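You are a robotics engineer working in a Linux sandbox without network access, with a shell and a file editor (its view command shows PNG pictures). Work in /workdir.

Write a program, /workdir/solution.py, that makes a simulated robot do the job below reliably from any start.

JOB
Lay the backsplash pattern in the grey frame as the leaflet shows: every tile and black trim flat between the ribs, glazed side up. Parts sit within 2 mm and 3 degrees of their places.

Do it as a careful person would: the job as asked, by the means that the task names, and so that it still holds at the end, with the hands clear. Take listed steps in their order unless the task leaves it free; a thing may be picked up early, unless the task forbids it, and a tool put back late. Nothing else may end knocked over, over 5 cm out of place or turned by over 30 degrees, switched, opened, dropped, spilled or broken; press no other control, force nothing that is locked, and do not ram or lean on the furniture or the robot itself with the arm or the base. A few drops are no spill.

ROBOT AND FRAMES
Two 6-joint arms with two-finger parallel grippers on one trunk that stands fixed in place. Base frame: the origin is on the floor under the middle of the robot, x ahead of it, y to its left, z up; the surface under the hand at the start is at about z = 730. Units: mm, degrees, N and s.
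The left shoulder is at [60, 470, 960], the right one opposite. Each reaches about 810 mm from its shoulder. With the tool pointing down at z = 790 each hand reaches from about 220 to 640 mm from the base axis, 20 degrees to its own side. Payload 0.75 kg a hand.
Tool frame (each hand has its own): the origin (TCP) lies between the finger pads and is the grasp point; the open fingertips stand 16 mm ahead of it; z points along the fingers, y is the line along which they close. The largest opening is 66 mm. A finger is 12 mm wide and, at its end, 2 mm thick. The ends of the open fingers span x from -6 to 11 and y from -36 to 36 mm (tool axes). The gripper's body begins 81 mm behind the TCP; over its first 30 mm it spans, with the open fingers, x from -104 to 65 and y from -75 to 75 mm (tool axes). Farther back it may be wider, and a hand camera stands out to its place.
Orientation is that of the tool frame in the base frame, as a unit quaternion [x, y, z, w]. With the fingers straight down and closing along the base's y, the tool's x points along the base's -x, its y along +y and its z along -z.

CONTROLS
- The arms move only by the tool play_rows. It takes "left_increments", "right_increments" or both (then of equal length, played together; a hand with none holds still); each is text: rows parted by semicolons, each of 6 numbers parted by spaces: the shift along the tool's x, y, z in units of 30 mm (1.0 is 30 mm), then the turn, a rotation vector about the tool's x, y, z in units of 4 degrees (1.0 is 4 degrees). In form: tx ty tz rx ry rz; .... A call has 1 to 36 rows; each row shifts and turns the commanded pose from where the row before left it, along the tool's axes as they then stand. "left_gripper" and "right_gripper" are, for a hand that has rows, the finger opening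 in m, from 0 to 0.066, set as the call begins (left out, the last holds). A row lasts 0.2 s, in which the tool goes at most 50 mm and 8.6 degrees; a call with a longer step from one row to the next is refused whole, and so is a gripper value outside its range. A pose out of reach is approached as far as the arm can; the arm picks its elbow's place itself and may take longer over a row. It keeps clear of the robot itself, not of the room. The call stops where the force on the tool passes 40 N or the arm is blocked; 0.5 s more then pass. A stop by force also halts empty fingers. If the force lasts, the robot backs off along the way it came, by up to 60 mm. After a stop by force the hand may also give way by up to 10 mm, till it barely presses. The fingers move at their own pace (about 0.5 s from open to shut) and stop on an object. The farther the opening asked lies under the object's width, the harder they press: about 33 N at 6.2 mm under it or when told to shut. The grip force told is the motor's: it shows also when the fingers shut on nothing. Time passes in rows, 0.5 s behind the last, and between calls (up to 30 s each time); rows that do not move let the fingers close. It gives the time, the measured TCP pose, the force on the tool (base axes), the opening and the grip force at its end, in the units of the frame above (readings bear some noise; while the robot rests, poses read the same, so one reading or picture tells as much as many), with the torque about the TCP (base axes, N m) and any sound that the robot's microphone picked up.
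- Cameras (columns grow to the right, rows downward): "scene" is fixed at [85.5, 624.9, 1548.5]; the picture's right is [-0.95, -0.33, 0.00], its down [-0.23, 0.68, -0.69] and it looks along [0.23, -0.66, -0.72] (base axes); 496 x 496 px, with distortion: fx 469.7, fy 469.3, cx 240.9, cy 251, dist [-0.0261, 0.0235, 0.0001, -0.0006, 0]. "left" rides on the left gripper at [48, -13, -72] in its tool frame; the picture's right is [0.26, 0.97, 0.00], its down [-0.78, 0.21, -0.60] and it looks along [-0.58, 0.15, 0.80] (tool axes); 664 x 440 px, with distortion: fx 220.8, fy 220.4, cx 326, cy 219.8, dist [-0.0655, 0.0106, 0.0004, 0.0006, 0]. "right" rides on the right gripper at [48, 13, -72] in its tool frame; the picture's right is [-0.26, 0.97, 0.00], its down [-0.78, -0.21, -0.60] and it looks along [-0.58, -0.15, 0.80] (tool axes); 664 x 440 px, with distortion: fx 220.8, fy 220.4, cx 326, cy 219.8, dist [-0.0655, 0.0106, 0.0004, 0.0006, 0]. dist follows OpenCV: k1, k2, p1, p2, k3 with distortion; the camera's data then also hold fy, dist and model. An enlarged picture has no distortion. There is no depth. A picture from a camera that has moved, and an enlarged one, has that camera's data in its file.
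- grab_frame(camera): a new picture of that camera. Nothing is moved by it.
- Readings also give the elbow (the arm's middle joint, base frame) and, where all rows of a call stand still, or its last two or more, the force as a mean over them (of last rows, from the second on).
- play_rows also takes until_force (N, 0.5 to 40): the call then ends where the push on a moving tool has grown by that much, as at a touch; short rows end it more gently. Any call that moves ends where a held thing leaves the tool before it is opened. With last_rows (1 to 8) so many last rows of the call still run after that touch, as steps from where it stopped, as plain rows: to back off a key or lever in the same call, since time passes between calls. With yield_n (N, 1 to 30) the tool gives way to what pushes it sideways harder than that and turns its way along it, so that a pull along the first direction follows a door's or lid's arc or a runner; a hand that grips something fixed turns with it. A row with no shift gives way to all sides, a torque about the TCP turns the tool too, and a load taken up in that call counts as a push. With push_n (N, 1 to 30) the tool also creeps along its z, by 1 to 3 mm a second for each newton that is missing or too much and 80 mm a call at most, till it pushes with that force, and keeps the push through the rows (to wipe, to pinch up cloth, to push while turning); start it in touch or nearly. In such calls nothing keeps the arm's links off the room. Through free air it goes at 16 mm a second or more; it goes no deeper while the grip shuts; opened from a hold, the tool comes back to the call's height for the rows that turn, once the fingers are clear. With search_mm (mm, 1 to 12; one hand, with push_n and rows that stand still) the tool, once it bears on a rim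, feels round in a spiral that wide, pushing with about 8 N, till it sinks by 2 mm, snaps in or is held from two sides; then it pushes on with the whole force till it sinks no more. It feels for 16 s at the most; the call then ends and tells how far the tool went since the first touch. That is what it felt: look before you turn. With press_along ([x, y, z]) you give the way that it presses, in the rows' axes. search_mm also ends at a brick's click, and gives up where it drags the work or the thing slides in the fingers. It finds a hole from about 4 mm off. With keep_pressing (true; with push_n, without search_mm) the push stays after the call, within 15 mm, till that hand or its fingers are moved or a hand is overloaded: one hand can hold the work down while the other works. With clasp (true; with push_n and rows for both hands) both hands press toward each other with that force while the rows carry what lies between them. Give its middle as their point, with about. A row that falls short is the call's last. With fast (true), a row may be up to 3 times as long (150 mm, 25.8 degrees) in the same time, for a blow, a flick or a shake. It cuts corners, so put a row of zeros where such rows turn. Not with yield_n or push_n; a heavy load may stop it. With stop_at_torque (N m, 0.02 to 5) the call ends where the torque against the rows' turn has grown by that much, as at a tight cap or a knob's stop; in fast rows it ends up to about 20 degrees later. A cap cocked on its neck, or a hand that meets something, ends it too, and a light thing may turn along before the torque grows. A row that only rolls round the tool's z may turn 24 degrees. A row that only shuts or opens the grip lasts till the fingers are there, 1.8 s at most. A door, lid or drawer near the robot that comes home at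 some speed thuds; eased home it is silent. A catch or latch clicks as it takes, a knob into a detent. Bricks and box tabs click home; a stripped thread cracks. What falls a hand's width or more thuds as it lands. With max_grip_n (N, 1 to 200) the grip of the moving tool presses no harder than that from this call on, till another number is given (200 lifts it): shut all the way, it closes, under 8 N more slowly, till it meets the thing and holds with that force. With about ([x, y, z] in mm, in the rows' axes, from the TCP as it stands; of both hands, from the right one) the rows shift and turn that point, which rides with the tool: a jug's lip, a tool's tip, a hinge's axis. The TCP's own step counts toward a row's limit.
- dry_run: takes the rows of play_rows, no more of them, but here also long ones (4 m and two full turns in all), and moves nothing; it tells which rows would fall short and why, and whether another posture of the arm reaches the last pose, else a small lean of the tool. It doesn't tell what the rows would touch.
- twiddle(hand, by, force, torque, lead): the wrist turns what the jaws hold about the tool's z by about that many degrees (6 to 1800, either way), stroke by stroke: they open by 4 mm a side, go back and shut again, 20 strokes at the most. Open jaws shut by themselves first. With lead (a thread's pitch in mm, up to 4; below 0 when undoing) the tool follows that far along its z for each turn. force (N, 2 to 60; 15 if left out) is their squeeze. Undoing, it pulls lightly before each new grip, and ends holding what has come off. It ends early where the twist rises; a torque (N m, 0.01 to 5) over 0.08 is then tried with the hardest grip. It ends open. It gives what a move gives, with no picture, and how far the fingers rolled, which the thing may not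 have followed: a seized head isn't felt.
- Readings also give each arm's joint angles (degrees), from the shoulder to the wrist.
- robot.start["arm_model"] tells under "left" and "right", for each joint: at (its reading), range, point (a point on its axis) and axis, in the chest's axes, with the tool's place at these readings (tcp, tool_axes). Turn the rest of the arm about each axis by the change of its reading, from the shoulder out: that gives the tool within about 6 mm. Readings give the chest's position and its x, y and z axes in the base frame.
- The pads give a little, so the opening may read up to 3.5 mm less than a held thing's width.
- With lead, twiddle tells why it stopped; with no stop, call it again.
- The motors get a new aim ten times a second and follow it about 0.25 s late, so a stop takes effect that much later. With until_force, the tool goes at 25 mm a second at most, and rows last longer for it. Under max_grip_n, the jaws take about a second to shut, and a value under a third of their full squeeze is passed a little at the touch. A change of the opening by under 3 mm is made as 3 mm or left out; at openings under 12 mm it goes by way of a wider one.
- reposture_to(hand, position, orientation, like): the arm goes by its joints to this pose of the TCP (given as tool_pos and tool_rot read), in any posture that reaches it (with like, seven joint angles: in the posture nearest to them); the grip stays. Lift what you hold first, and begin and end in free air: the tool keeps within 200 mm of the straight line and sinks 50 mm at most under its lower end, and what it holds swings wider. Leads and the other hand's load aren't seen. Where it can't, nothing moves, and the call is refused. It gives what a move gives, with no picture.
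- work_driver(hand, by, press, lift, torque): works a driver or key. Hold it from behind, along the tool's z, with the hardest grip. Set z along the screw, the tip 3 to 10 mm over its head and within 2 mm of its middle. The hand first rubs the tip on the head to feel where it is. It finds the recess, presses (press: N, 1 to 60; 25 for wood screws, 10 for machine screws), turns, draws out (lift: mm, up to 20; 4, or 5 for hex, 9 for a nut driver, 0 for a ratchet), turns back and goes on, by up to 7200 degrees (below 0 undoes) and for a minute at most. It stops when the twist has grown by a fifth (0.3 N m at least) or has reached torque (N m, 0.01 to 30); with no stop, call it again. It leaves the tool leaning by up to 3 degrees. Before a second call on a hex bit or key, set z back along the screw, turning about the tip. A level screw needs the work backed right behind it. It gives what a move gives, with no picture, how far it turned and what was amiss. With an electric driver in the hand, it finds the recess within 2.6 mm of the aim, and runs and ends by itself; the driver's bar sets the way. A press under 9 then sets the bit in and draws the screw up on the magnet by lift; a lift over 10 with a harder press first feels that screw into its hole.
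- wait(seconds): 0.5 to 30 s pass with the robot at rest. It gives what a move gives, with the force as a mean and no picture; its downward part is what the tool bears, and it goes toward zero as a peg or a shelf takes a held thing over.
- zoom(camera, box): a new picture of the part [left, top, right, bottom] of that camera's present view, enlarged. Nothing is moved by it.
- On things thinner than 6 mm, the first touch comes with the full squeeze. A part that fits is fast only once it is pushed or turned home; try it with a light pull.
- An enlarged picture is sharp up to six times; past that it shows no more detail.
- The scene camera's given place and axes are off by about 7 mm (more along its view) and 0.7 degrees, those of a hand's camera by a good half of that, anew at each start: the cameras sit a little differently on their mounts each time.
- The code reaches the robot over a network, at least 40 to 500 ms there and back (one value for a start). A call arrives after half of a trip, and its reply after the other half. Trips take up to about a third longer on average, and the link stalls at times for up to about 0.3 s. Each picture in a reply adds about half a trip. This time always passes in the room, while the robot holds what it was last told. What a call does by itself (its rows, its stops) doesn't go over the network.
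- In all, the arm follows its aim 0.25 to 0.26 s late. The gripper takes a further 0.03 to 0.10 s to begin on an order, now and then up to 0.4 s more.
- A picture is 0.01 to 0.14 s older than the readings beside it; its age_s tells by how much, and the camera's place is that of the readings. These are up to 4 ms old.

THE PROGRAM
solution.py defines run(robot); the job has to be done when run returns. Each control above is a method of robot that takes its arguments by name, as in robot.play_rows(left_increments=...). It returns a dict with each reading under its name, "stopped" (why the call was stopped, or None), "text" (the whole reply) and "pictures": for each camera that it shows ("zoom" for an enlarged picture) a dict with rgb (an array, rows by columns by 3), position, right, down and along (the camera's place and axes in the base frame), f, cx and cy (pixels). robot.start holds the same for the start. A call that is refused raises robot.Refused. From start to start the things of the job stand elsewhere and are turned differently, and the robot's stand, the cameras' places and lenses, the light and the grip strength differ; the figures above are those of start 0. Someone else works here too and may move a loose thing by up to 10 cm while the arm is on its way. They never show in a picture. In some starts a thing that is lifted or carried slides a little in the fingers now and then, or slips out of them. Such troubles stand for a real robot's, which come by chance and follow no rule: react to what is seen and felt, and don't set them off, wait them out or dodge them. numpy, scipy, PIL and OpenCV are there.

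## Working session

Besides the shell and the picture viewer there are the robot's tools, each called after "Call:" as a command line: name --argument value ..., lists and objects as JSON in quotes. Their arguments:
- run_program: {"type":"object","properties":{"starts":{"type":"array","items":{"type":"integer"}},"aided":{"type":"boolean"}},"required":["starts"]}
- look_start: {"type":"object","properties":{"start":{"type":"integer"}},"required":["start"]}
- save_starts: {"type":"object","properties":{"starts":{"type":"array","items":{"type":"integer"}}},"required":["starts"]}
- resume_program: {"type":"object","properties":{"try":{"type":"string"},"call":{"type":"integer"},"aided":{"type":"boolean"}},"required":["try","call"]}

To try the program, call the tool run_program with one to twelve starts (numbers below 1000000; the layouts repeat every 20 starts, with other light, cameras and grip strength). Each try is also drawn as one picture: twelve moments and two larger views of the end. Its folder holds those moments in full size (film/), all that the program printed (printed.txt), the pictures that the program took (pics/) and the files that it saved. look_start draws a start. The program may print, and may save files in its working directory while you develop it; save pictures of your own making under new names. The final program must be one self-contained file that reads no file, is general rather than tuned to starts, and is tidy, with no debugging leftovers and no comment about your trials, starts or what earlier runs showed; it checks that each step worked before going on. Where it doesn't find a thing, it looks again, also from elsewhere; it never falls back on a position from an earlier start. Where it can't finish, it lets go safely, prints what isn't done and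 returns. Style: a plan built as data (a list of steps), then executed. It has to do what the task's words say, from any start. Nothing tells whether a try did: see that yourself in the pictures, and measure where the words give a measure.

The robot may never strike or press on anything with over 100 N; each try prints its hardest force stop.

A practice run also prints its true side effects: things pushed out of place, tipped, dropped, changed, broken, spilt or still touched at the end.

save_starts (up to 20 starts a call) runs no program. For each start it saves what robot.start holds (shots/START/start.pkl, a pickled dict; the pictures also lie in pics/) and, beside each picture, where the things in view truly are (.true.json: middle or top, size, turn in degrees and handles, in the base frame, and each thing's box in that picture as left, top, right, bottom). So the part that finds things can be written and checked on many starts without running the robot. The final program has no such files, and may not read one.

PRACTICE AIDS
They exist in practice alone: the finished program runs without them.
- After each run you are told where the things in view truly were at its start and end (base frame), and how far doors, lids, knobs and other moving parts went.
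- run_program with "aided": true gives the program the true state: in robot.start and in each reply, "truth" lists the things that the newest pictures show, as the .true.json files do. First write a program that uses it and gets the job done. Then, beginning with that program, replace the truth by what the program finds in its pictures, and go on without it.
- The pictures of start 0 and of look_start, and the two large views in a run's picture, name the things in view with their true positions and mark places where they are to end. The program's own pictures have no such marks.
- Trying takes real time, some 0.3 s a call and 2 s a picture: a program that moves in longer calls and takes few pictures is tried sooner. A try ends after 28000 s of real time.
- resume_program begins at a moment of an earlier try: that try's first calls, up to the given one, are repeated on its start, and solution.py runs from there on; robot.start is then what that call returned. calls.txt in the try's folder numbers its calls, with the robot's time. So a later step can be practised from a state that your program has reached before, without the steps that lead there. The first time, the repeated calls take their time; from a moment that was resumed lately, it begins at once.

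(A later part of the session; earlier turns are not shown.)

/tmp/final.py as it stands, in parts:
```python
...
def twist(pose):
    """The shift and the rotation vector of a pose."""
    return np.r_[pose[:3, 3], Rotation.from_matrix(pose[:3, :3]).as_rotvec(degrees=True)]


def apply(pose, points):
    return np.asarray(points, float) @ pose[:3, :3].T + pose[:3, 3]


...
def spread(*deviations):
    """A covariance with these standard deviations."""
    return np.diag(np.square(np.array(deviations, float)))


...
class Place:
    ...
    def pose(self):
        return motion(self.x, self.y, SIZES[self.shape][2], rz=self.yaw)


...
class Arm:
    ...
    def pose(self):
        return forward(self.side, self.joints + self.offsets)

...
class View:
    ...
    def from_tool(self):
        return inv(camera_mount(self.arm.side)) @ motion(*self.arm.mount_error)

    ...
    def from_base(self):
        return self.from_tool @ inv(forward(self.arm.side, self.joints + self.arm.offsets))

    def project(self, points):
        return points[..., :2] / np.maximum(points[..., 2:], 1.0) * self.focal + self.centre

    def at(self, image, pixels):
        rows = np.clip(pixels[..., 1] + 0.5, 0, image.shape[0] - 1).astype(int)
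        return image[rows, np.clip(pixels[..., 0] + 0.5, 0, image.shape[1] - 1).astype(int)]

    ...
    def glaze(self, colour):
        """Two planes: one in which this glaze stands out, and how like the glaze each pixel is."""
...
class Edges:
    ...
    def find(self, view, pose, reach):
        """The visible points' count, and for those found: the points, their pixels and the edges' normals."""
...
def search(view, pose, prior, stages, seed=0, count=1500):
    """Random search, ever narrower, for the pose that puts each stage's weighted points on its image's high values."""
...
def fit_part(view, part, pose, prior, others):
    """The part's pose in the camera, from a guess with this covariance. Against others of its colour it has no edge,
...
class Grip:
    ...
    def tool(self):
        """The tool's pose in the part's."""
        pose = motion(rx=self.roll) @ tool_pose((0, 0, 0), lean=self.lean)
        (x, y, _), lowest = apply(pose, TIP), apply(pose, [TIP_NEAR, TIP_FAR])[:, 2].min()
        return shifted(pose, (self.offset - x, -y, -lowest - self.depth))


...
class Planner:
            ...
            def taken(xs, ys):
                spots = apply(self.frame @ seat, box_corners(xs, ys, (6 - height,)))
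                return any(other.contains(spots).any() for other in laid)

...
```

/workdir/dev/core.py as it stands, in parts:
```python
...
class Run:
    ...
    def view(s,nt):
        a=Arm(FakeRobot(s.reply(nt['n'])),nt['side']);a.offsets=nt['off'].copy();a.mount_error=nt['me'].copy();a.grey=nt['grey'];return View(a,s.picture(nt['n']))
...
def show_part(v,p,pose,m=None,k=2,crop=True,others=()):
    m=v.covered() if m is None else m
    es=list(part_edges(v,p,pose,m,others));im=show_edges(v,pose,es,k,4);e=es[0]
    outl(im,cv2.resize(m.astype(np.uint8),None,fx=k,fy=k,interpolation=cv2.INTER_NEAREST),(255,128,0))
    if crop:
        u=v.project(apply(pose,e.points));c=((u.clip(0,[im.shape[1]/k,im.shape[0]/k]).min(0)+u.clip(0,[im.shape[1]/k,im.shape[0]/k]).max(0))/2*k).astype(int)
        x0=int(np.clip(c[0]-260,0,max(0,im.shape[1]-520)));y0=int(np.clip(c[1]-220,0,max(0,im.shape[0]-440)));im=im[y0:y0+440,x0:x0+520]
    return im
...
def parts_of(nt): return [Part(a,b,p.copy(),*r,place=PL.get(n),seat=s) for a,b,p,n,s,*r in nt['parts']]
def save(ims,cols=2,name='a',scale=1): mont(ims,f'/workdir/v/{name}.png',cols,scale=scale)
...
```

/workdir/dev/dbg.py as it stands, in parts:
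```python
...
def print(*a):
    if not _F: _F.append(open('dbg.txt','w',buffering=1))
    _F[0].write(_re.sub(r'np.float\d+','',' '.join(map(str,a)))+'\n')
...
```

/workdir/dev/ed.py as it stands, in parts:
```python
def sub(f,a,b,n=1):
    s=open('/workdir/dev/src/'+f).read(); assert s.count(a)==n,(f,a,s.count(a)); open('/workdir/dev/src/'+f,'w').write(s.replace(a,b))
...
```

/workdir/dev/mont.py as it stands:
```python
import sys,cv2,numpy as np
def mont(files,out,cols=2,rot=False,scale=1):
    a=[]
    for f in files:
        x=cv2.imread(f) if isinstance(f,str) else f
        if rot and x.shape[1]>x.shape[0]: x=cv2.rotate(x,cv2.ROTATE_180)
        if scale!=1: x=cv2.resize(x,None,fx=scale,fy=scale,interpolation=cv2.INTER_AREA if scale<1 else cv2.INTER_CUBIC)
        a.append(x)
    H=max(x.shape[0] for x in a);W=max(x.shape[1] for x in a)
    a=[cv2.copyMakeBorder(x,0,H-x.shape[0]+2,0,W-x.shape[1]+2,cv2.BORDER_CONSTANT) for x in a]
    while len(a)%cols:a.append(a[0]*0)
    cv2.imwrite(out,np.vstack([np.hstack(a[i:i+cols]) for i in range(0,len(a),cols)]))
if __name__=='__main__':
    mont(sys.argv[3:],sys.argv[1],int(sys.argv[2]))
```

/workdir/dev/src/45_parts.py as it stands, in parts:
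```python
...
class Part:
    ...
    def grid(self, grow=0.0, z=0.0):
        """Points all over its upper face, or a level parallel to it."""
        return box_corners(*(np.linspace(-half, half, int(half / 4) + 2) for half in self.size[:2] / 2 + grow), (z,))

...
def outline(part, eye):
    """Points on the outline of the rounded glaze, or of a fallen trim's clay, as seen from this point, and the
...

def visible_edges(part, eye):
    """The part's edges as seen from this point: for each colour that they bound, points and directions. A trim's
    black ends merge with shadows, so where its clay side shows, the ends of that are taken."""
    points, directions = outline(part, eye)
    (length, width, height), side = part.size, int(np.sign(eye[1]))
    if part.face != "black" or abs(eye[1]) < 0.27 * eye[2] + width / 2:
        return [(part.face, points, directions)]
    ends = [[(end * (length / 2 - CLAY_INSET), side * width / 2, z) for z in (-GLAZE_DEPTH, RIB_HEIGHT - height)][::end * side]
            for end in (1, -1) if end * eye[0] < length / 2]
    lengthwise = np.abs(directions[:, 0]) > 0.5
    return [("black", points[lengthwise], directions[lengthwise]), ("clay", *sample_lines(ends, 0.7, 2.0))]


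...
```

```bash
cd /workdir/dev; cat > q62.py <<'EOF'
from core import *
# held-part overlays: RUN:START:stepcall:k
ims=[]
for a in sys.argv[1:]:
    n,s,c,k=map(int,a.split(':'));r=Run(n,s);nt=[x for x in r.notes if x['n']>c and x['tag'] in('lifted','hover','landed','seated','rest')][k-1]
    v=r.view(nt);ps=parts_of(nt);p=min((p for p in ps if not p.place),key=lambda p:norm(apply(v.from_base,p.pose[:3,3])))
    fit=fit_part(v,p,v.from_base@p.pose,spread(3,.7,2,1,3,1),ps);print(a,nt['n'],nt['tag'],fit.agreeing,fit.visible,twist(inv(v.from_base@p.pose)@fit.pose),v.arm.grey)
    im=show_part(v,p,fit.pose,others=ps,k=3)[60:380,40:480];u=v.project(apply(fit.pose,np.zeros(3)))
    g=cv2.resize((v.glaze(p.colour)[...,1]*255).astype(np.uint8),None,fx=3,fy=3);x,y=(u*3).astype(int);g=g[y-160:y+160,x-220:x+220]
    print('  hue',v.at(v.hues,v.project(apply(fit.pose,np.array([[-15,0,0],[0,0,0],[15,0,0]])))).round(2).tolist())
    ims+=[im,np.dstack([g]*3)]
save(ims,4,scale=0.85)
EOF
python3 q62.py 26:106:147:2 26:106:147:3 26:102:195:3 26:113:261:2 26:113:119:2 26:107:91:2 26:107:74:1 26:106:537:1
```

```text
26:106:147:2 157 hover 0 0 [0. 0. 0. 0. 0. 0.] [151.57 150.49 151.52]
  hue [[0.07000000029802322, 0.009999999776482582, -0.029999999329447746], [0.07000000029802322, 0.019999999552965164, -0.009999999776482582], [0.10999999940395355, 0.009999999776482582, -0.1599999964237213]]
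26:106:147:3 164 landed 0 0 [ 0.  0.  0.  0. -0. -0.] [151.57 150.49 151.52]
  hue [[0.09000000357627869, 0.019999999552965164, -0.07000000029802322], [0.07000000029802322, 0.019999999552965164, -0.019999999552965164], [0.10999999940395355, 0.019999999552965164, -0.18000000715255737]]
26:102:195:3 211 landed 0 0 [ 0.  0.  0. -0. -0. -0.] [141.08 135.92 124.98]
  hue [[0.07999999821186066, 0.009999999776482582, -0.10000000149011612], [0.09000000357627869, 0.009999999776482582, -0.11999999731779099], [0.05999999865889549, 0.009999999776482582, -0.019999999552965164]]
26:113:261:2 272 hover 2 21 [ 1.64  0.    1.5  -0.13 -1.28  0.06] [142.   144.24 136.77]
  hue [[0.029999999329447746, 0.0, 0.05999999865889549], [0.019999999552965164, 0.0, 0.09000000357627869], [0.09000000357627869, 0.019999999552965164, -0.7599999904632568]]
26:113:119:2 130 hover 0 0 [ 0.  0.  0. -0. -0.  0.] [125.8  123.1  115.08]
  hue [[0.03999999910593033, 0.009999999776482582, 0.1899999976158142], [0.029999999329447746, 0.009999999776482582, 0.28999999165534973], [0.019999999552965164, 0.009999999776482582, 0.33000001311302185]]
26:107:91:2 104 hover 0 0 [ 0.  0.  0.  0. -0.  0.] [165.93 165.75 157.19]
  hue [[0.029999999329447746, 0.0, 0.12999999523162842], [0.029999999329447746, -0.0, 0.20999999344348907], [0.019999999552965164, -0.0, 0.18000000715255737]]
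26:107:74:1 83 lifted 0 0 [ 0.  0.  0.  0. -0. -0.] [151.96 148.92 142.2 ]
  hue [[0.4300000071525574, 0.03999999910593033, -0.4699999988079071], [1.0700000524520874, 0.3400000035762787, -0.18000000715255737], [1.0800000429153442, 0.3799999952316284, -0.1599999964237213]]
26:106:537:1 546 lifted 0 0 [ 0.  0.  0. -0. -0. -0.] [150.54 158.27 162.56]
  hue [[0.05000000074505806, 0.009999999776482582, -0.15000000596046448], [0.029999999329447746, 0.0, 0.11999999731779099], [0.03999999910593033, 0.0, 0.05000000074505806]]
```

View /workdir/v/a.png

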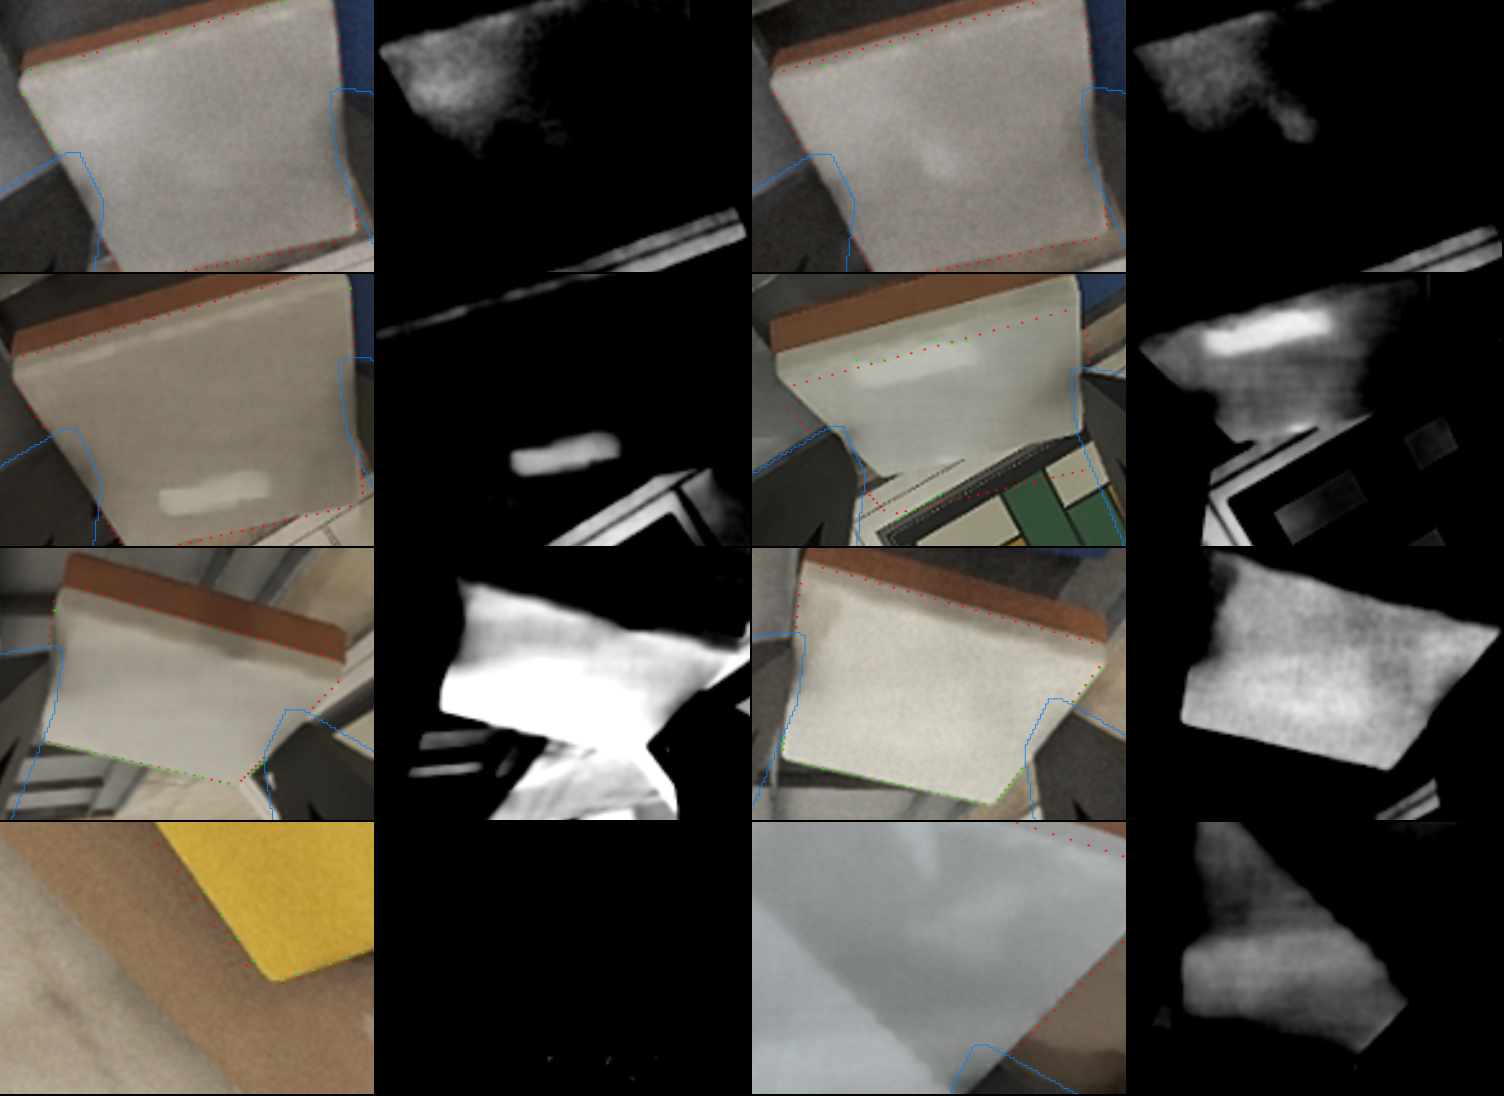

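```bash
cd /workdir/dev; cat > q63.py <<'EOF'
import glob,re,sys,numpy as np,collections
H=collections.Counter()
for run in sys.argv[1:]:
  for d in sorted(glob.glob(f'/workdir/runs/{int(run):03d}_start*')):
    cur=None;out=[]
    for l in open(d+'/dbg.txt'):
        if l.startswith('   STEP'):
            cur=dict(step=re.sub(r'array|tile at |, column','',l[8:].strip()),g=[],land=0,seat=[]) if ' lay ' in l and 'trim' not in l else None
            if cur: out.append(cur)
        elif cur and l.startswith('   gap landed'): cur['land']+=1
        elif cur and l.startswith('   gap ['): cur['g'].append(np.array(re.search(r'\[(.*?)\]',l)[1].split(),float))
        elif cur and l.startswith('   SEAT'): cur['seat'].append(l[l.find('TRUE'):].split(' frame')[0])
    for c in out:
        if not c['g']: continue
        g=np.array(c['g']);H[len(g)]+=1
        if len(g)>6 or c['land']>1 or len(c['seat'])>1 or g[:,2].max()>2.9: print(d[-3:],c['step'],'n',len(g),'land',c['land'],'maxh',g[:,2].max(),'min',g[:,:2].min(0),c['seat'][-1:],len(c['seat']))
print(sorted(H.items()))
EOF
python3 q63.py 26
```

```text
102 green long row 2 3 lay left 0/0/0/5.0 call 236 (([1, 1]), 10, 0, (3.5)) n 8 land 1 maxh 1.19 min [0.12 0.15] ['TRUE [0. 0. 0.] yaw 0 tilt 0'] 1
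102 yellow square row 3 5 lay right 8/0/0/5.0 call 415 (([ 1, -1]), 13, 0, (3.5)) n 8 land 1 maxh 1.5 min [ 0.27 -0.17] ['TRUE [0. 0. 0.] yaw 0 tilt 0'] 1
104 white square row 1 2 lay left 16/0/0/5.0 call 89 (([-1, -1]), 13, -90, (3.5)) n 7 land 1 maxh 1.56 min [0.82 0.03] ['TRUE [0. 0. 0.] yaw 0 tilt 0'] 1
104 white square row 1 5 lay left 35/0/0/5.0 call 220 (([-1,  1]), 21, 0, (3.5)) n 18 land 2 maxh 4.06 min [-5.56  0.96] ['TRUE [-6.  0.  3.] yaw 1 tilt 8'] 2
106 blue square row 1 4 lay right 0/0/0/5.0 call 200 (([1, 1]), 10, 90, (3.5)) n 5 land 1 maxh 3.19 min [-0.21 -0.37] ['TRUE [0. 0. 0.] yaw 0 tilt 0'] 1
106 white square row 1 5 lay right 0/0/0/5.0 call 226 (([1, 1]), 10, 90, (3.5)) n 7 land 1 maxh 1.57 min [ 0.12 -0.49] ['TRUE [0. 0. 0.] yaw 0 tilt 0'] 1
106 blue square row 1 6 lay right 0/0/0/5.0 call 254 (([1, 1]), 10, 90, (3.5)) n 13 land 2 maxh 2.84 min [-0.11 -0.57] ['TRUE [0. 0. 0.] yaw 0 tilt 0'] 1
107 white square row 1 5 lay left 38/0/0/5.0 call 220 (([-1,  1]), 21, 0, (3.5)) n 8 land 2 maxh 2.98 min [-3.7   2.38] ['TRUE [-5.  1.  3.] yaw 0 tilt 7'] 2
108 blue square row 1 1 lay left 0/0/0/5.0 call 45 (([1, 1]), 10, 0, (3.5)) n 13 land 2 maxh 2.86 min [-0.05 -0.6 ] ['TRUE [1. 0. 0.] yaw 0 tilt 0'] 1
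108 blue square row 1 4 lay right 0/0/0/5.0 call 164 (([-1, -1]), 21, 0, (3.5)) n 5 land 1 maxh 3.39 min [-0.83 -0.25] ['TRUE [0. 0. 0.] yaw 0 tilt 0'] 1
108 green long row 2 6 lay right 0/0/0/5.0 call 434 (([ 1, -1]), 13, 0, (3.5)) n 7 land 1 maxh 1.47 min [-0.65  0.55] ['TRUE [0. 0. 0.] yaw 0 tilt 0'] 1
109 blue square row 1 1 lay left 22/0/0/5.0 call 45 (([1, 1]), 10, 0, (3.5)) n 7 land 1 maxh 0.44 min [-0.24  0.57] ['TRUE [ 12. 120. -12.] yaw 13 tilt 0'] 1
109 white long row 2 1 lay left 0/0/0/5.0 call 244 (([ 1, -1]), 13, -90, (3.5)) n 8 land 1 maxh 0.06 min [1.13 0.23] ['TRUE [0. 0. 0.] yaw 0 tilt 0'] 1
109 yellow square row 3 5 lay right 8/0/0/5.0 call 382 (([1, 1]), 13, 90, (3.5)) n 7 land 1 maxh 2.45 min [0.26 1.04] ['TRUE [0. 0. 0.] yaw 0 tilt 0'] 1
112 white long row 2 1 lay left 0/0/0/5.0 call 212 (([ 1, -1]), 13, -90, (3.5)) n 7 land 1 maxh 2.23 min [-0.25 -0.44] ['TRUE [0. 0. 0.] yaw 0 tilt 0'] 1
113 blue square row 1 1 lay left 27/0/0/5.0 call 47 (([1, 1]), 10, 0, (3.5)) n 18 land 2 maxh 4.38 min [-3.27 -0.16] ['TRUE [0. 0. 0.] yaw 1 tilt 0'] 1
113 white square row 1 2 lay left 31/0/0/5.0 call 119 (([-1, -1]), 17, -90, (3.5)) n 20 land 2 maxh 3.94 min [ 3.02 -1.23] ['TRUE [-5.  1.  3.] yaw -3 tilt 7'] 2
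113 blue square row 1 4 lay left 38/0/0/5.0 call 228 (([-1,  1]), 21, 0, (3.5)) n 11 land 2 maxh 2.57 min [-3.18  1.16] ['TRUE [0. 0. 0.] yaw 0 tilt 0'] 1
113 white square row 1 5 lay right 35/0/0/5.0 call 261 (([-1, -1]), 21, 0, (3.5)) n 19 land 2 maxh 4.31 min [ 0.02 -0.82] ['TRUE [-1.  0.  0.] yaw 0 tilt 0'] 1
113 green long row 2 3 lay left 22/0/0/5.0 call 326 (([1, 1]), 10, 0, (3.5)) n 7 land 1 maxh -0.31 min [0.72 0.66] ['TRUE [0. 0. 0.] yaw 0 tilt 0'] 1
113 yellow square row 3 2 lay left 16/0/0/5.0 call 398 (([1, 1]), 13, 0, (3.5)) n 8 land 1 maxh 0.58 min [1.24 0.11] ['TRUE [0. 0. 0.] yaw 0 tilt 0'] 1
113 white long row 2 4 lay left 31/0/0/5.0 call 510 (([-1, -1]), 21, -90, (3.5)) n 9 land 1 maxh 3.58 min [-0.1  -1.23] ['TRUE [0. 0. 0.] yaw 0 tilt 0'] 1
113 yellow square row 3 5 lay right 22/0/0/5.0 call 567 (([ 1, -1]), 13, 0, (3.5)) n 7 land 1 maxh 1.51 min [0.79 0.27] ['TRUE [0. 0. 0.] yaw 1 tilt 0'] 1
113 green long row 2 6 lay right 27/0/0/5.0 call 607 (([ 1, -1]), 13, 0, (3.5)) n 19 land 2 maxh 4.6 min [-2.59  0.48] ['TRUE [0. 0. 0.] yaw 0 tilt 0'] 1
114 white square row 1 2 lay left 22/0/0/5.0 call 94 (([-1, -1]), 10, -90, (3.5)) n 8 land 1 maxh 3.75 min [-0.45 -1.68] [] 0
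114 green long row 2 6 lay right 16/0/0/5.0 call 507 (([ 1, -1]), 13, 0, (3.5)) n 16 land 2 maxh 2.69 min [ 0.56 -0.13] ['TRUE [0. 0. 0.] yaw 0 tilt 0'] 1
117 white square row 1 2 lay left 16/0/0/5.0 call 88 (([-1, -1]), 21, -90, (3.5)) n 20 land 2 maxh 4.08 min [-0.34 -1.98] ['TRUE [0. 0. 0.] yaw 0 tilt 0'] 1
117 blue square row 1 4 lay left 38/0/0/5.0 call 186 (([-1,  1]), 21, 0, (3.5)) n 7 land 2 maxh 3.36 min [-3.72  1.8 ] ['TRUE [-6. -1.  3.] yaw 3 tilt 7'] 2
117 blue square row 1 4 lay left 38/0/0/5.0 call 238 (([-1,  1]), 21, 0, (3.5)) n 20 land 2 maxh 12.03 min [ 3.85 -2.54] ['TRUE [-6. -1.  3.] yaw 4 tilt 8'] 1
[(1, 24), (2, 43), (3, 22), (4, 17), (5, 15), (6, 9), (7, 9), (8, 6), (9, 1), (11, 1), (13, 2), (16, 1), (18, 2), (19, 2), (20, 3)]
```

```bash
cd /workdir/runs; p(){ echo "== $1 $2"; awk -v k="call $2 " '/STEP/{p=index($0,k)} p' 026_start$1/dbg.txt | grep -E "gap|held" | sed 's/  */ /g;s/\[ /[/g' | cut -c1-130; }; p 113 47; p 113 607; p 106 254; p 108 45; p 114 507
```

```text
== 113 47
 held 59 59 moved [-0.39 0.06 -0.64 -0.25 -0.02 -0.11] 43.9
 held 58 58 moved [-0.48 -0.15 0.31 -0.29 0.51 -0.35] 43.9
 gap above [3.71 2.73 8.8 ]
 held 58 58 moved [-0.09 -0.05 0.03 0.03 -0.27 0.03] 43.9
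 gap landed [3.8 2.58 -0.11] [0.03 -0.16 0.48] [-0.07 -0.83 0.37 0.01 -0.74 0.15]
 gap [0.47 3.17 2.4 ] aimed [0.8 -0.42 0.39] [-0.22 -0.09 -0.14] [0.3 -0.83 -0.25 -0.13 -0.44 0.23]
 gap [0.66 2.62 1.31] aimed [-0.2 -0.63 0.8 ] [-0.19 -0.07 -0.25] [0.32 -0.82 0.16 0.26 -0.3 0.15]
 gap [0.61 2.9 1.01] aimed [-0.7 -0.78 0.8 ] [-0.21 0.24 -0.08] [0.33 -0.88 -0.39 0.46 -0.54 0.17]
 gap [1.07 2.08 0.18] aimed [-0.2 -1.3 0.8] [0.02 -0.03 -0.56] [0.36 -2.67 0.03 0.2 -0.17 -0.13]
 gap [0.92 2.04 0.82] aimed [-0.7 -1.3 0.68] [-0.14 0.12 0.03] [0.38 -0.77 -0.66 0.18 -0.35 0.08]
 gap [1.14 2.06 -0.54] aimed [-1.5 -2.1 0.8] [0.09 0.06 -0.41] [0.53 -0.78 -0.07 0.07 -0.24 0.28]
 gap [0.86 2.88 0.11] aimed [-2.3 -2.9 -0.04] [-0.25 0.23 0.02] [0.62 -0.75 -0.67 -0.12 -0.42 0.69]
 gap [1.24 -0.16 0.74] aimed [-0.2 -3.12 0.61] [-0.11 -0.07 -0.13] [0.37 -2.56 -0.02 0.07 -0.25 0.41]
 gap [-2.06 0.32 4.38] aimed [-0.7 -0.36 0.8 ] [0.03 -0.44 -0.22] [0.13 -0.42 -0.88 -0.16 -0.03 0.44]
 gap [-3.27 1.2 4.15] aimed [1.2 1.2 0.8] [-0.38 -0.69 -0.13] [-0.29 -0.75 0.68 -0.19 -0.14 -0.45]
 gap above [3.19 2.83 8.4 ]
 held 58 58 moved [0.02 0.02 -0.14 0.33 0.04 0.25] 43.9
 gap landed [1.66 3.79 3.33] [0.01 -0.37 -0.14] [-0.15 -0.47 -1.01 0.28 0.07 -0.21]
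 gap [0.12 4.27 2.76] aimed [-0.7 0.79 0.8 ] [-0.18 0.1 -0.1 ] [0.32 -0.7 -0.47 -0.06 -0.3 0.25]
 gap [0.07 4.48 2.86] aimed [-0.2 0.47 0.8 ] [-0.24 -0.11 -0.39] [0.32 -2.56 0.23 0.37 -0.4 -0.01]
 gap [1.66 3.24 -0.35] aimed [-0.2 -0.12 0. ] [-0.35 -0.13 -0.11] [0.36 -0.49 -0.55 0.25 0.23 0.11]
 gap [1.06 2.47 -0.14] aimed [-0.7 -0.56 0.15] [-0.06 -0.12 -0.26] [0.39 -0.54 -1.34 0.02 0.57 0.37]
 gap [0.95 2.1 0.2 ] aimed [-0.7 -0.93 0.36] [0.05 -0.12 -0.22] [0.43 -0.6 -1.19 -0.52 0.41 0.49]
 gap [0.97 2.15 0.09] aimed [-1.5 -1.9 0.7] [-0.01 0.03 -0.34] [0.49 -0.62 -1.2 -0.31 0.38 0.32]
 gap [0.63 2.27 1.02] aimed [-2.3 -2.7 0.59] [-0.04 0.12 -0.2 ] [0.59 -0.61 -0.96 -0.32 0.03 0.54]
 gap [0.58 0.61 1.53] aimed [-0.2 -3.5 0.8] [-0.13 0.02 -0.37] [0.37 -2.71 0.32 -0.13 -0.51 0.05]
 held 58 58 moved [0.07 -0.03 -0.02 0.1 -0.26 -0.02] 43.9
 gap seated [0.38 0.49 1.49]
== 113 607
 held 91 91 moved [0.23 0.17 0.64 -0.03 -0.17 0.08] 44.2
 held 108 108 moved [0.14 -0.03 -3.13 0.02 2.63 -0.1 ] 44.2
 gap above [2.83 4.53 11.45]
 held 108 108 moved [0.02 0.02 0.01 -0.01 -0.18 0.01] 44.2
 gap landed [2.96 3.38 1.64] [0.1 -0.29 0.14] [-0.4 -0.2 -0.69 0.31 -0.02 -0.4 ]
 gap [-1.04 5.23 4.12] aimed [-0.04 0.38 0.8 ] [0.34 -0.28 0.22] [-0.62 -0.35 -1.39 0.46 0.08 -0.54]
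 gap [0.16 3.15 2.44] aimed [1.2 2. 0.8] [0.11 -0.15 0.14] [-0.36 -2.21 -0.6 0.36 -0.09 -0.37]
 gap [-0.18 2.12 2.13] aimed [-0.2 -0.25 0.8 ] [0.22 -0.16 0.16] [-0.5 -2.19 -0.72 0.53 0.07 -0.56]
 gap [0.35 0.76 -0.1 ] aimed [-0.38 -0.9 0. ] [0.04 0.21 0.31] [-0.4 -0.25 -0.73 0.01 0.03 0.17]
 gap [0.68 0.48 -0.32] aimed [-0.2 -0.8 0.4] [-0.23 0.34 0.46] [-0.39 -2.33 -0.61 -0.16 -0.36 0.46]
 gap [-1.38 5.15 3.58] aimed [-0.7 -0.2 0.18] [0.59 -0.18 0.16] [-0.59 -0.3 -1.45 -0.04 -0.16 -0.39]
 gap [-2.59 7.39 4.25] aimed [-1.5 2.15 0.8 ] [0.32 -0.15 0.34] [-0.59 -0.41 -1.2 0.03 -0.1 -0.14]
 gap [0.78 4.05 0.96] aimed [1.2 2. 0. ] [0.08 -0.03 0.23] [-0.41 -2.31 -0.49 0.2 -0.17 -0.2 ]
 gap [-0.29 2.92 1.27] aimed [-0.7 0.65 0.4 ] [0.08 -0.15 0.24] [-0.54 -2.2 -0.79 0.66 -0.03 -0.58]
 gap [-0.22 2.1 1.84] aimed [-0.49 -0.28 0.8 ] [0.1 -0.27 0.14] [-0.59 -2.21 -0.78 0.92 0.13 -0.94]
 gap above [2.39 1.08 9.54]
 held 108 108 moved [-0.01 -0.02 0.16 -0.04 -1.64 -0.09] 44.2
 gap landed [0.41 3.06 5.13] [0.45 -1.92 0.01] [-0.19 -0.09 -1.85 -0.04 0.25 0.08]
 gap [-1.06 4.28 4.6 ] aimed [1.2 2. 0.8] [0.31 -0.58 0.1 ] [-0.44 -0.08 -1.88 0.74 0.42 -0.63]
 gap [1.16 3.04 0.95] aimed [1.2 2. 0.8] [0.16 -0.12 0.12] [-0.39 -0.13 -1.08 0.33 0.53 -0.23]
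 gap [-0.16 3.59 2.33] aimed [-0.7 -0.36 0.8 ] [0.2 0.24 -0.01] [-0.58 -0.37 -1.32 -0.2 -0.48 0. ]
 gap [-0.49 0.88 3.56] aimed [-0.36 -0.61 0.8 ] [0.28 -0.01 0.15] [-0.35 -1.97 -0.95 -0.11 0.04 0.08]
 gap [-0.02 0.92 0.82] aimed [-0.69 -1.3 0. ] [-0. -0.1 0.31] [-0.55 -0.11 -0.97 0.43 0.15 -0.29]
 held 109 109 moved [-0.03 0.04 0.26 -0.04 -2.19 -0.04] 44.2
 gap seated [-0.44 0.53 2.93]
 gap [-0.72 4.9 3.19] aimed [-0.64 -0.2 0.4 ] [0.45 -0.53 0.12] [-0.76 -0.15 -1.94 0.72 0.59 -0.95]
 gap [-0.53 7. 2.66] aimed [-0.92 1.9 -0.4 ] [0.4 -0.43 -0.13] [-0.82 -0.18 -1.74 0.78 0.23 -1.23]
 gap [1.39 4.04 -1.46] aimed [-0.73 3.2 0.2 ] [-0.27 0.31 0.1 ] [-0.53 -0.27 -0.95 0.32 -0.07 -0.17]
 gap [-0.05 3.67 1.17] aimed [-0.7 0.64 -0.5 ] [0.09 0.08 0.09] [-0.57 -2.29 -0.47 0.18 -0.36 -0.21]
== 106 254
 held 65 65 moved [-0.05 -0.02 0.53 0.47 -0.29 -0.41] 44.0
 held 64 64 moved [-0.15 0.1 0.33 -0.08 0.2 -0.02] 44.0
 gap above [4.28 4.17 11.42]
 held 64 64 moved [0.03 -0.03 -0.03 0.02 -0.19 0.05] 44.0
 gap landed [3.3 4.67 3.07] [-0.23 -0.25 -0.15] [-0.01 -0.56 0.44 -0.07 -0.42 -0.16]
 gap [2.59 3.18 2.84] aimed [0.3 1.67 0.8 ] [0.07 0.08 -0.13] [0.22 -0.57 -0.48 -0.22 -0.05 0.21]
 gap [2.18 2.45 0.52] aimed [-0.41 0.18 0. ] [-0.23 -0.12 -0.12] [0.28 -0.58 0.04 -0.05 0.06 0.1 ]
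 gap [1.89 0.27 0.53] aimed [-0.7 -0.55 0.4 ] [0.16 0.14 -0.27] [0.2 -0.71 -0.63 0.21 0.13 -0.01]
 gap [1.5 -0.37 0.55] aimed [-1.5 -0.2 0.8] [0.32 0.15 -0.35] [0.2 -0.65 -0.82 0.08 0.14 -0.05]
 gap [-0.07 2.22 2.07] aimed [-2.3 -0.57 0.8 ] [-0.42 0.03 -0.06] [0.18 -0.57 -0.68 0.23 -0.1 -0.07]
 gap [1.09 0.35 0.37] aimed [-0.27 -0.7 0.8 ] [0.08 -0.13 0.04] [0.17 -0.58 0.3 0.07 0.05 -0.07]
 gap [1.27 0.43 1.43] aimed [-0.7 -0.2 0.8] [0.15 0.13 -0.11] [0.13 -0.7 -0.54 -0.2 0.02 0.09]
 gap [-0.11 3.31 2.08] aimed [-1.5 -0.2 0.8] [-0.18 0.13 0.02] [0.19 -0.91 0.01 0.04 -0.67 0.21]
 gap [1.36 1.95 0.19] aimed [-0.31 0.31 0.8 ] [-0.02 0.13 -0.03] [0.13 -2.17 0.49 0.37 -0.4 0.06]
 gap [1.44 1.66 0.2 ] aimed [-0.7 -0.7 0.69] [-0. 0.14 -0.35] [0.22 -2.19 0.55 0.36 -0.45 -0.15]
 gap above [4.27 2.86 10.27]
 held 64 64 moved [-0.03 0.03 0.06 0.06 -0.52 0.01] 44.0
 gap landed [3.3 2.33 2.09] [-0.14 -0.65 0.06] [0.02 -0.25 -0.98 -0.06 0.33 -0.01]
 gap [2.48 -0.54 0.9 ] aimed [0.3 -0.67 0.8 ] [0.14 0.31 0.04] [0.21 -0.59 -0.6 -0.07 0.1 0.2 ]
 gap [0.64 -0.57 0.54] aimed [-0.52 -0.74 0.8 ] [0.07 0.06 0.02] [0.18 -0.6 -0.66 0.24 0.05 0.22]
 gap [0.05 -0.37 0.74] aimed [-0.7 -0.77 0.8 ] [0.06 0.06 0.02] [0.16 -0.65 -0.52 0.23 -0.07 0.22]
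 held 65 65 moved [0.07 -0.13 -0.28 0.29 -0.08 0.05] 44.0
 gap seated [0.32 -0.16 0.48]
== 108 45
 held 65 65 moved [-1.43 0.09 -0.59 -0.47 0.25 -0.04] 43.9
 held 64 64 moved [-0.05 -0.05 0.08 0.03 -0.05 -0.05] 43.9
 gap above [2.99 2.22 10.24]
 held 64 64 moved [0.17 0.09 0.07 -0.06 0.29 -0.01] 43.9
 gap landed [4.46 1.62 0.66] [0.14 0.15 0.13] [-0.03 -0.2 -0.7 -0.39 0.18 0.34]
 gap [3.66 1.63 0.47] aimed [1.46 -0.7 0.8 ] [-0.1 0.17 0.01] [0.28 -0.41 -0.33 0.02 -0.05 0.24]
 gap [3.62 1.57 0.42] aimed [0.66 -1.5 0.8 ] [-0.23 0.16 0.11] [0.35 -0.34 -0.5 0.31 0.06 0.33]
 gap [3.05 0.15 -0.69] aimed [-0.18 -2.3 0.8 ] [-0.23 0.3 0.01] [0.28 -0.42 -0.58 0.41 0.1 0.06]
 gap [2.19 0.45 -0.78] aimed [-0.35 -0.2 -0.19] [0.12 0.49 0.28] [0.15 -0.52 -0.16 0.09 -0.57 0.28]
 gap [1.99 0.55 -0.78] aimed [-0.9 -0.2 -0.28] [0.12 0.49 0.28] [0.18 -0.56 -0.25 0.1 -0.49 0.46]
 gap [1.93 0.59 -0.91] aimed [-1.7 -0.2 -0.28] [0.1 0.58 0.52] [0.2 -0.44 -0.32 0.17 -0.51 0.67]
 gap [1.49 0.82 -0.91] aimed [-2.5 -0.2 -0.41] [0.11 0.6 0.41] [0.24 -0.4 -0.39 0.17 -0.49 0.59]
 gap [0.02 1.29 0.97] aimed [-1.6 -0.7 -0.41] [0.15 0.17 0.03] [0.31 -2.59 0.29 -0.14 -0.49 0.51]
 gap [-0.05 0.44 2.86] aimed [-0.2 -1.5 0.8] [0.04 -0.03 -0.23] [0.22 -2.55 0.36 -0.29 -0.39 0.19]
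 gap [1.29 -0.39 -0.68] aimed [-0.25 -0.2 0.8 ] [-0.01 0.14 0.36] [0.05 -0.44 -0.2 -0.07 0.1 0.21]
 gap above [3.69 3.31 9.66]
 held 65 65 moved [0.01 -0. 0.03 -0.02 -0.13 -0.02] 43.9
 gap landed [3.69 2.06 0.47] [0.25 0.12 0.15] [-0.02 -0.48 0.2 -0.32 -0.66 0.33]
 gap [3.21 2.19 0.09] aimed [0.69 -0.7 0.8 ] [-0. -0.01 0.24] [0.44 -0.45 0.06 -0.17 0.08 0.73]
 gap [1.29 -0.6 0.08] aimed [0.21 -1.5 0.59] [0. 0.28 -0.2 ] [0.1 -0.6 -0.5 -0.04 -0.13 -0.08]
 gap [0.28 0.1 -0.32] aimed [-0.7 -0.8 0.58] [0.01 0.28 -0.2 ] [0.09 -0.53 -0.47 0.11 -0.38 -0.18]
 held 65 65 moved [-0.02 -0.02 0.15 0.1 0.73 -0.01] 43.9
 gap seated [0.72 0.18 -0.59]
== 114 507
 held 96 96 moved [0.04 0.06 0.29 0.26 -0.15 0.22] 44.1
 held 111 111 moved [0.05 -0.06 -0.03 -0.24 -0.21 -0.04] 44.1
 gap above [2.86 0.57 6.74]
 held 110 110 moved [-0.08 0.1 0.13 -0.2 0.06 -0.01] 44.1
 gap landed [3.72 1.52 0.8 ] [-0.14 -0.09 -0.04] [0.13 -0.17 -1.31 0.48 0.1 -0.27]
 gap [2.68 1.28 0.03] aimed [0.72 -0.7 0.8 ] [0.21 0.25 -0.02] [-0.3 -0.26 -1.23 0.08 0.15 -0.33]
 gap [1.19 1.05 -0.02] aimed [-0.32 -1.5 0.53] [0.06 0.05 0.21] [-0.4 -0.31 -1.16 0.03 0.21 -0.41]
 gap [1.56 -0.13 0.12] aimed [-0.7 -2.3 0.48] [-0.08 0.06 0.3 ] [-0.45 -2.09 -0.57 0.11 0.27 -0.42]
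 gap [1.12 1.79 -0.24] aimed [-1.5 -0.33 0.62] [0.09 0.14 -0.03] [-0.43 -0.2 -1.4 0.01 0.28 -0.41]
 gap [0.93 1.67 -0.17] aimed [-1.1 -0.7 0.26] [-0.26 0.33 0.71] [-0.37 -2.23 -0.22 -0.07 -0.07 0.25]
 gap [0.94 1.08 -0.05] aimed [-1.9 -1.5 0.33] [-0.09 0.3 0.39] [-0.44 -2.13 -0.42 -0.08 -0.25 0.08]
 gap [0.93 1.16 -0.18] aimed [-0.2 -1.1 0.45] [0.02 0.3 0.41] [-0.26 -2.31 -0.13 -0.3 -0.3 0.4 ]
 gap [1.03 0.53 -0.27] aimed [-0.2 -1.9 0.32] [0. 0.2 0.54] [-0.3 -2.26 -0.27 -0.2 -0.12 0.41]
 gap [1.02 1.67 -0.37] aimed [-0.7 -0.2 0.23] [0.2 0.14 -0.01] [-0.31 -0.22 -1.31 -0.19 0.28 -0.18]
 gap [1.39 0.25 -0.11] aimed [-0.2 -0.7 0.13] [-0.31 0.29 0.24] [-0.31 -2.22 -0.18 0.14 -0.21 -0.28]
 gap above [2.96 1.67 12.29]
 held 110 110 moved [-0.02 -0.02 -0.01 -0.01 -0.15 -0.04] 44.1
 gap landed [2.82 1.77 0.01] [0.08 -0.04 -0.07] [0.25 -0.42 -0.82 -0.2 -0.15 0.27]
 gap [1.82 2.54 -0.08] aimed [-0.18 -0.7 0.51] [0.06 -0.14 0.05] [-0.54 -0.35 -1.04 0.72 0.14 -0.89]
 gap [0.58 2.7 1.71] aimed [-0.7 -1.26 0.42] [0.15 -0.12 0.19] [-0.49 -2.43 -0.77 0.55 -0.11 -0.63]
 gap [0.56 2.16 2.42] aimed [-0.7 -1.9 0.8] [0.23 0.02 0.42] [-0.41 -2.37 -0.11 0.22 -0.14 -0.11]
 gap [0.56 1.93 2.69] aimed [-0.2 -1.5 0.8] [0.35 0.02 0.43] [-0.28 -2.27 -0.23 -0.36 0.01 0.47]
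 gap [0.76 0.11 -0.36] aimed [-0.2 -2.3 0. ] [0.14 0.12 0.27] [-0.27 -0.38 -0.19 -0.19 -0.03 0.26]
 gap [0.71 0.19 -0.43] aimed [-0.7 -0.2 0.14] [0.23 0.17 -0.3 ] [-0.29 -0.2 -1.22 -0.22 -0.02 -0.18]
 held 110 110 moved [-0.03 0.01 0.03 0.04 -0.28 -0. ] 44.1
 gap seated [0.51 0.04 -0.24]
```

```bash
cd /workdir/dev; cp -r src src_old5; cat ed.py; cat > /tmp/e.py <<'EOF'
import sys; sys.path.insert(0,'/workdir/dev')
from ed import *
# white in the shade, clay boundary
sub('45_parts.py','''def visible_edges(part, eye):
    """The part's edges as seen from this point: for each colour that they bound, points and directions. A trim's
    black ends merge with shadows, so where its clay side shows, the ends of that are taken."""
    points, directions = outline(part, eye)
    (length, width, height), side = part.size, int(np.sign(eye[1]))
''','''def visible_edges(part, eye):
    """The part's edges as seen from this point: for each colour that they bound, points and directions. White glaze
    fades into the shade on a tile's side, and black into the shadow at a trim's ends: there the clay is taken."""
    points, directions = outline(part, eye)
    (length, width, height), side = part.size, int(np.sign(eye[1]))
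    if part.face == "white" and not part.place:
        facing = (np.cross(directions, (0, 0, 1)) * (eye - points)).sum(1) > 0.003 * eye @ eye
        return [("white", points[~facing], directions[~facing]), ("clay", points[facing], -directions[facing])]
''')
EOF
python3 /tmp/e.py
cat > q64.py <<'EOF'
from core import *
import copy
def shaded(v,p,pose):
    if p.colour!='white': return v
    w=copy.copy(v);w.glazes={};l=np.median(v.at(v.hues,v.project(apply(pose,p.grid(-8))))[:,2])
    w.hues=v.hues+np.float32((0,0,np.clip(0.33-l,0,0.6)));return w
def held(v,p,in_tool,others,first):
    pose=v.from_tool@in_tool;w=shaded(v,p,pose)
    a=fit_part(w,p,pose,spread(1.5,.7,1.2,1,1,1) if first else spread(.4,.4,.4,.4,.7,.4),others)
    b=fit_part(w,p,pose,spread(2,.7,4,1,4,1),others)
    return pose,a,b
for st in sys.argv[2].split(','):
    r=Run(int(sys.argv[1]),int(st));it=None
    for nt in r.notes:
        if nt['tag'] not in('lifted','hover','landed','seated','rest'): continue
        v=r.view(nt);ps=parts_of(nt);tool=inv(v.from_tool)@v.from_base;p=min((p for p in ps if not p.place),key=lambda p:norm(apply(tool,p.pose[:3,3])))
        if p.colour not in sys.argv[3]: continue
        first=nt['tag']=='lifted'
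        if first: it=tool@p.pose;print();print(st,nt['n'],p.shape[:2],end=' ')
        pose,a,b=held(v,p,it,[q for q in ps if q is not p],first)
        f=b if b.agreeing>a.agreeing+0.12*b.visible else a
        t=twist(inv(pose)@f.pose);tb=twist(inv(pose)@b.pose)
        print(f"| {a.agreeing}/{b.agreeing}/{a.visible}{'*' if f is b else ''} {t[0]:.1f} {t[2]:.1f} {t[4]:.1f}",f"(b {tb[0]:.1f} {tb[2]:.1f} {tb[4]:.1f})" if abs(tb-t).max()>1.3 else '',end='')
        if f.support>0.5: it=inv(v.from_tool)@f.pose
EOF
time python3 q64.py 26 102,106,107,113,114 white
```

```text
def sub(f,a,b,n=1):
    s=open('/workdir/dev/src/'+f).read(); assert s.count(a)==n,(f,a,s.count(a)); open('/workdir/dev/src/'+f,'w').write(s.replace(a,b))
def between(f,a,b,new):
    s=open('/workdir/dev/src/'+f).read(); i=s.index(a); j=s.index(b,i) if b else len(s); open('/workdir/dev/src/'+f,'w').write(s[:i]+new+s[j:])

102 88 sq | 65/65/65 0.3 -0.4 -0.8 | 65/65/65 -0.0 0.1 0.0 
102 107 sq | 57/56/65 0.0 0.9 -0.2 | 65/65/65 0.1 -0.1 0.0 | 61/60/66 0.7 -0.2 1.5 | 60/59/62 0.1 -0.2 0.4 
102 204 sq | 57/57/65 -0.5 0.4 -0.1 | 55/55/64 -0.0 -0.0 0.2 | 57/57/65 -0.1 0.0 -0.2 | 62/62/66 -0.0 -0.0 0.0 
102 274 lo | 114/114/114 0.1 0.7 -0.4 | 104/104/110 0.0 0.0 -0.0 | 106/106/108 0.0 0.1 0.1 | 108/108/110 -0.0 -0.1 0.2 
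102 354 lo | 114/114/114 -0.0 0.3 -0.1 | 114/114/114 -0.0 0.0 -0.0 | 114/114/114 0.0 0.0 -0.0 | 115/115/115 0.1 -0.0 -0.2 
102 376 lo | 114/114/114 0.5 0.5 -0.2 | 109/109/113 -0.0 0.0 -0.1 | 100/99/100 0.1 -0.0 0.3 | 99/99/99 -0.0 0.0 0.0 
102 493 lo | 114/114/114 -0.2 0.9 -0.1 | 114/114/114 -0.0 -0.1 -0.2 | 114/114/114 0.0 0.0 -0.0 | 111/111/111 0.1 -0.1 -0.0 
106 155 sq | 53/53/64 -0.1 0.3 -0.5 | 64/64/64 -0.0 0.1 -0.2 | 64/64/64 -0.1 0.0 -0.1 | 64/64/64 0.0 0.0 -0.2 
106 234 sq | 62/62/64 -0.2 -0.1 -0.4 | 63/63/64 -0.0 0.1 -0.1 | 64/64/64 0.0 -0.0 0.0 | 63/63/64 0.0 -0.1 0.4 
106 333 lo | 114/114/114 -0.2 0.1 -0.0 | 103/103/107 0.1 0.1 0.1 | 104/104/106 -0.1 0.0 0.0 | 104/104/107 -0.1 -0.1 -0.2 
106 399 lo | 113/113/113 -0.0 0.3 0.0 | 113/113/113 -0.0 0.0 -0.1 | 113/113/113 -0.1 -0.1 0.0 | 114/114/114 0.0 -0.2 -0.1 
106 421 lo | 108/108/109 -3.3 0.8 -0.9 | 101/101/106 -0.0 0.0 -0.0 | 77/77/86 -0.1 0.1 1.4 | 88/88/101 0.1 -0.1 1.5 
106 546 lo | 94/94/106 -1.9 1.0 -1.0 | 104/104/106 -0.3 -0.3 1.1 | 97/97/101 -0.0 0.0 0.2 | 92/92/98 0.0 -0.0 -0.0 
107 83 sq | 44/45/47 -2.1 0.9 -2.1 (b -1.2 0.7 -3.6)| 59/60/59 0.3 0.2 -1.0 
107 102 sq | 61/61/61 -0.4 0.1 -0.2 | 62/62/62 0.1 -0.1 -0.0 | 60/59/60 -0.1 0.1 -0.0 | 53/53/57 0.0 0.0 0.1 
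107 212 sq | 41/44/61 -1.6 0.7 -2.4 | 61/61/61 -0.1 0.2 -0.1 
107 229 sq | 58/58/61 -4.0 0.4 -2.9 | 44/44/61 -0.1 0.1 0.0 | 48/48/61 -0.0 -0.0 0.0 | 48/48/62 0.0 -0.0 -0.1 
113 111 sq | 37/43/44* -1.3 0.4 -3.4 | 61/61/61 -0.0 0.0 -0.0 
113 128 sq | 54/54/59 0.1 0.1 -0.3 | 48/48/59 -0.1 0.0 0.1 | 35/35/49 -0.0 0.1 0.1 | 37/39/50 0.0 0.0 0.1 
113 270 sq | 52/52/60 -4.0 0.1 -3.3 | 37/57/63* -1.2 -3.8 3.4 | 39/57/66* -0.1 0.2 -5.9 | 43/56/66* -0.1 0.1 4.5 | 59/60/66 -0.0 0.1 -3.4 
113 367 lo | 111/111/111 -0.3 0.5 0.0 | 103/103/105 0.0 0.1 0.0 | 104/104/106 0.0 0.1 0.3 | 105/105/106 -0.1 -0.1 -0.2 
113 497 lo | 112/112/112 -0.0 0.2 -0.1 | 112/113/112 -0.0 -0.1 -0.2 | 112/112/112 -0.0 0.1 0.1 | 111/111/111 0.0 -0.1 -0.1 
113 518 lo | 104/104/105 0.3 0.2 0.0 | 93/92/96 0.2 -0.2 -0.1 | 96/96/96 -0.1 0.1 0.1 | 94/94/96 0.1 -0.0 0.1 
113 685 lo | 106/106/106 -1.0 0.8 -0.9 | 105/105/106 0.0 0.0 -0.1 | 104/104/106 -0.0 0.0 0.1 | 98/98/100 0.0 -0.0 -0.7 
114 86 sq | 64/64/64 -1.2 0.9 -2.5 | 62/63/63 0.1 -0.1 -0.3 
114 103 sq | 62/62/64 -1.1 0.9 -2.7 | 26/67/66* -0.3 -4.6 4.8 | 66/66/67 -0.0 0.0 0.1 
114 219 sq | 41/41/60 -2.4 0.2 -2.3 | 49/49/60 -0.1 0.2 -0.3 | 43/44/60 -0.0 -0.1 -0.0 | 46/46/60 -0.0 -0.0 0.3 
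114 289 lo | 112/112/112 1.0 -0.1 -0.6 | 102/102/104 0.0 -0.0 -0.2 | 104/104/106 0.0 0.1 0.2 | 105/105/108 -0.0 -0.1 -0.0 
114 363 lo | 111/111/112 0.4 0.1 0.1 | 113/112/113 0.1 -0.0 -0.2 | 112/112/112 -0.0 -0.1 -0.1 | 112/112/112 -0.0 0.1 -0.0 
114 382 lo | 112/112/112 -0.9 0.2 -0.2 | 106/106/106 0.1 -0.1 -0.2 | 106/106/110 1.0 -0.2 1.2 | 96/96/109 -0.1 0.2 0.3 
114 561 lo | 113/113/113 -2.0 0.6 -0.0 | 112/112/112 0.1 -0.0 -0.2 | 110/110/112 1.1 -0.2 1.8 | 112/112/112 0.1 0.0 1.3 
real	1m2.341s
user	0m44.494s
sys	0m2.553s
```

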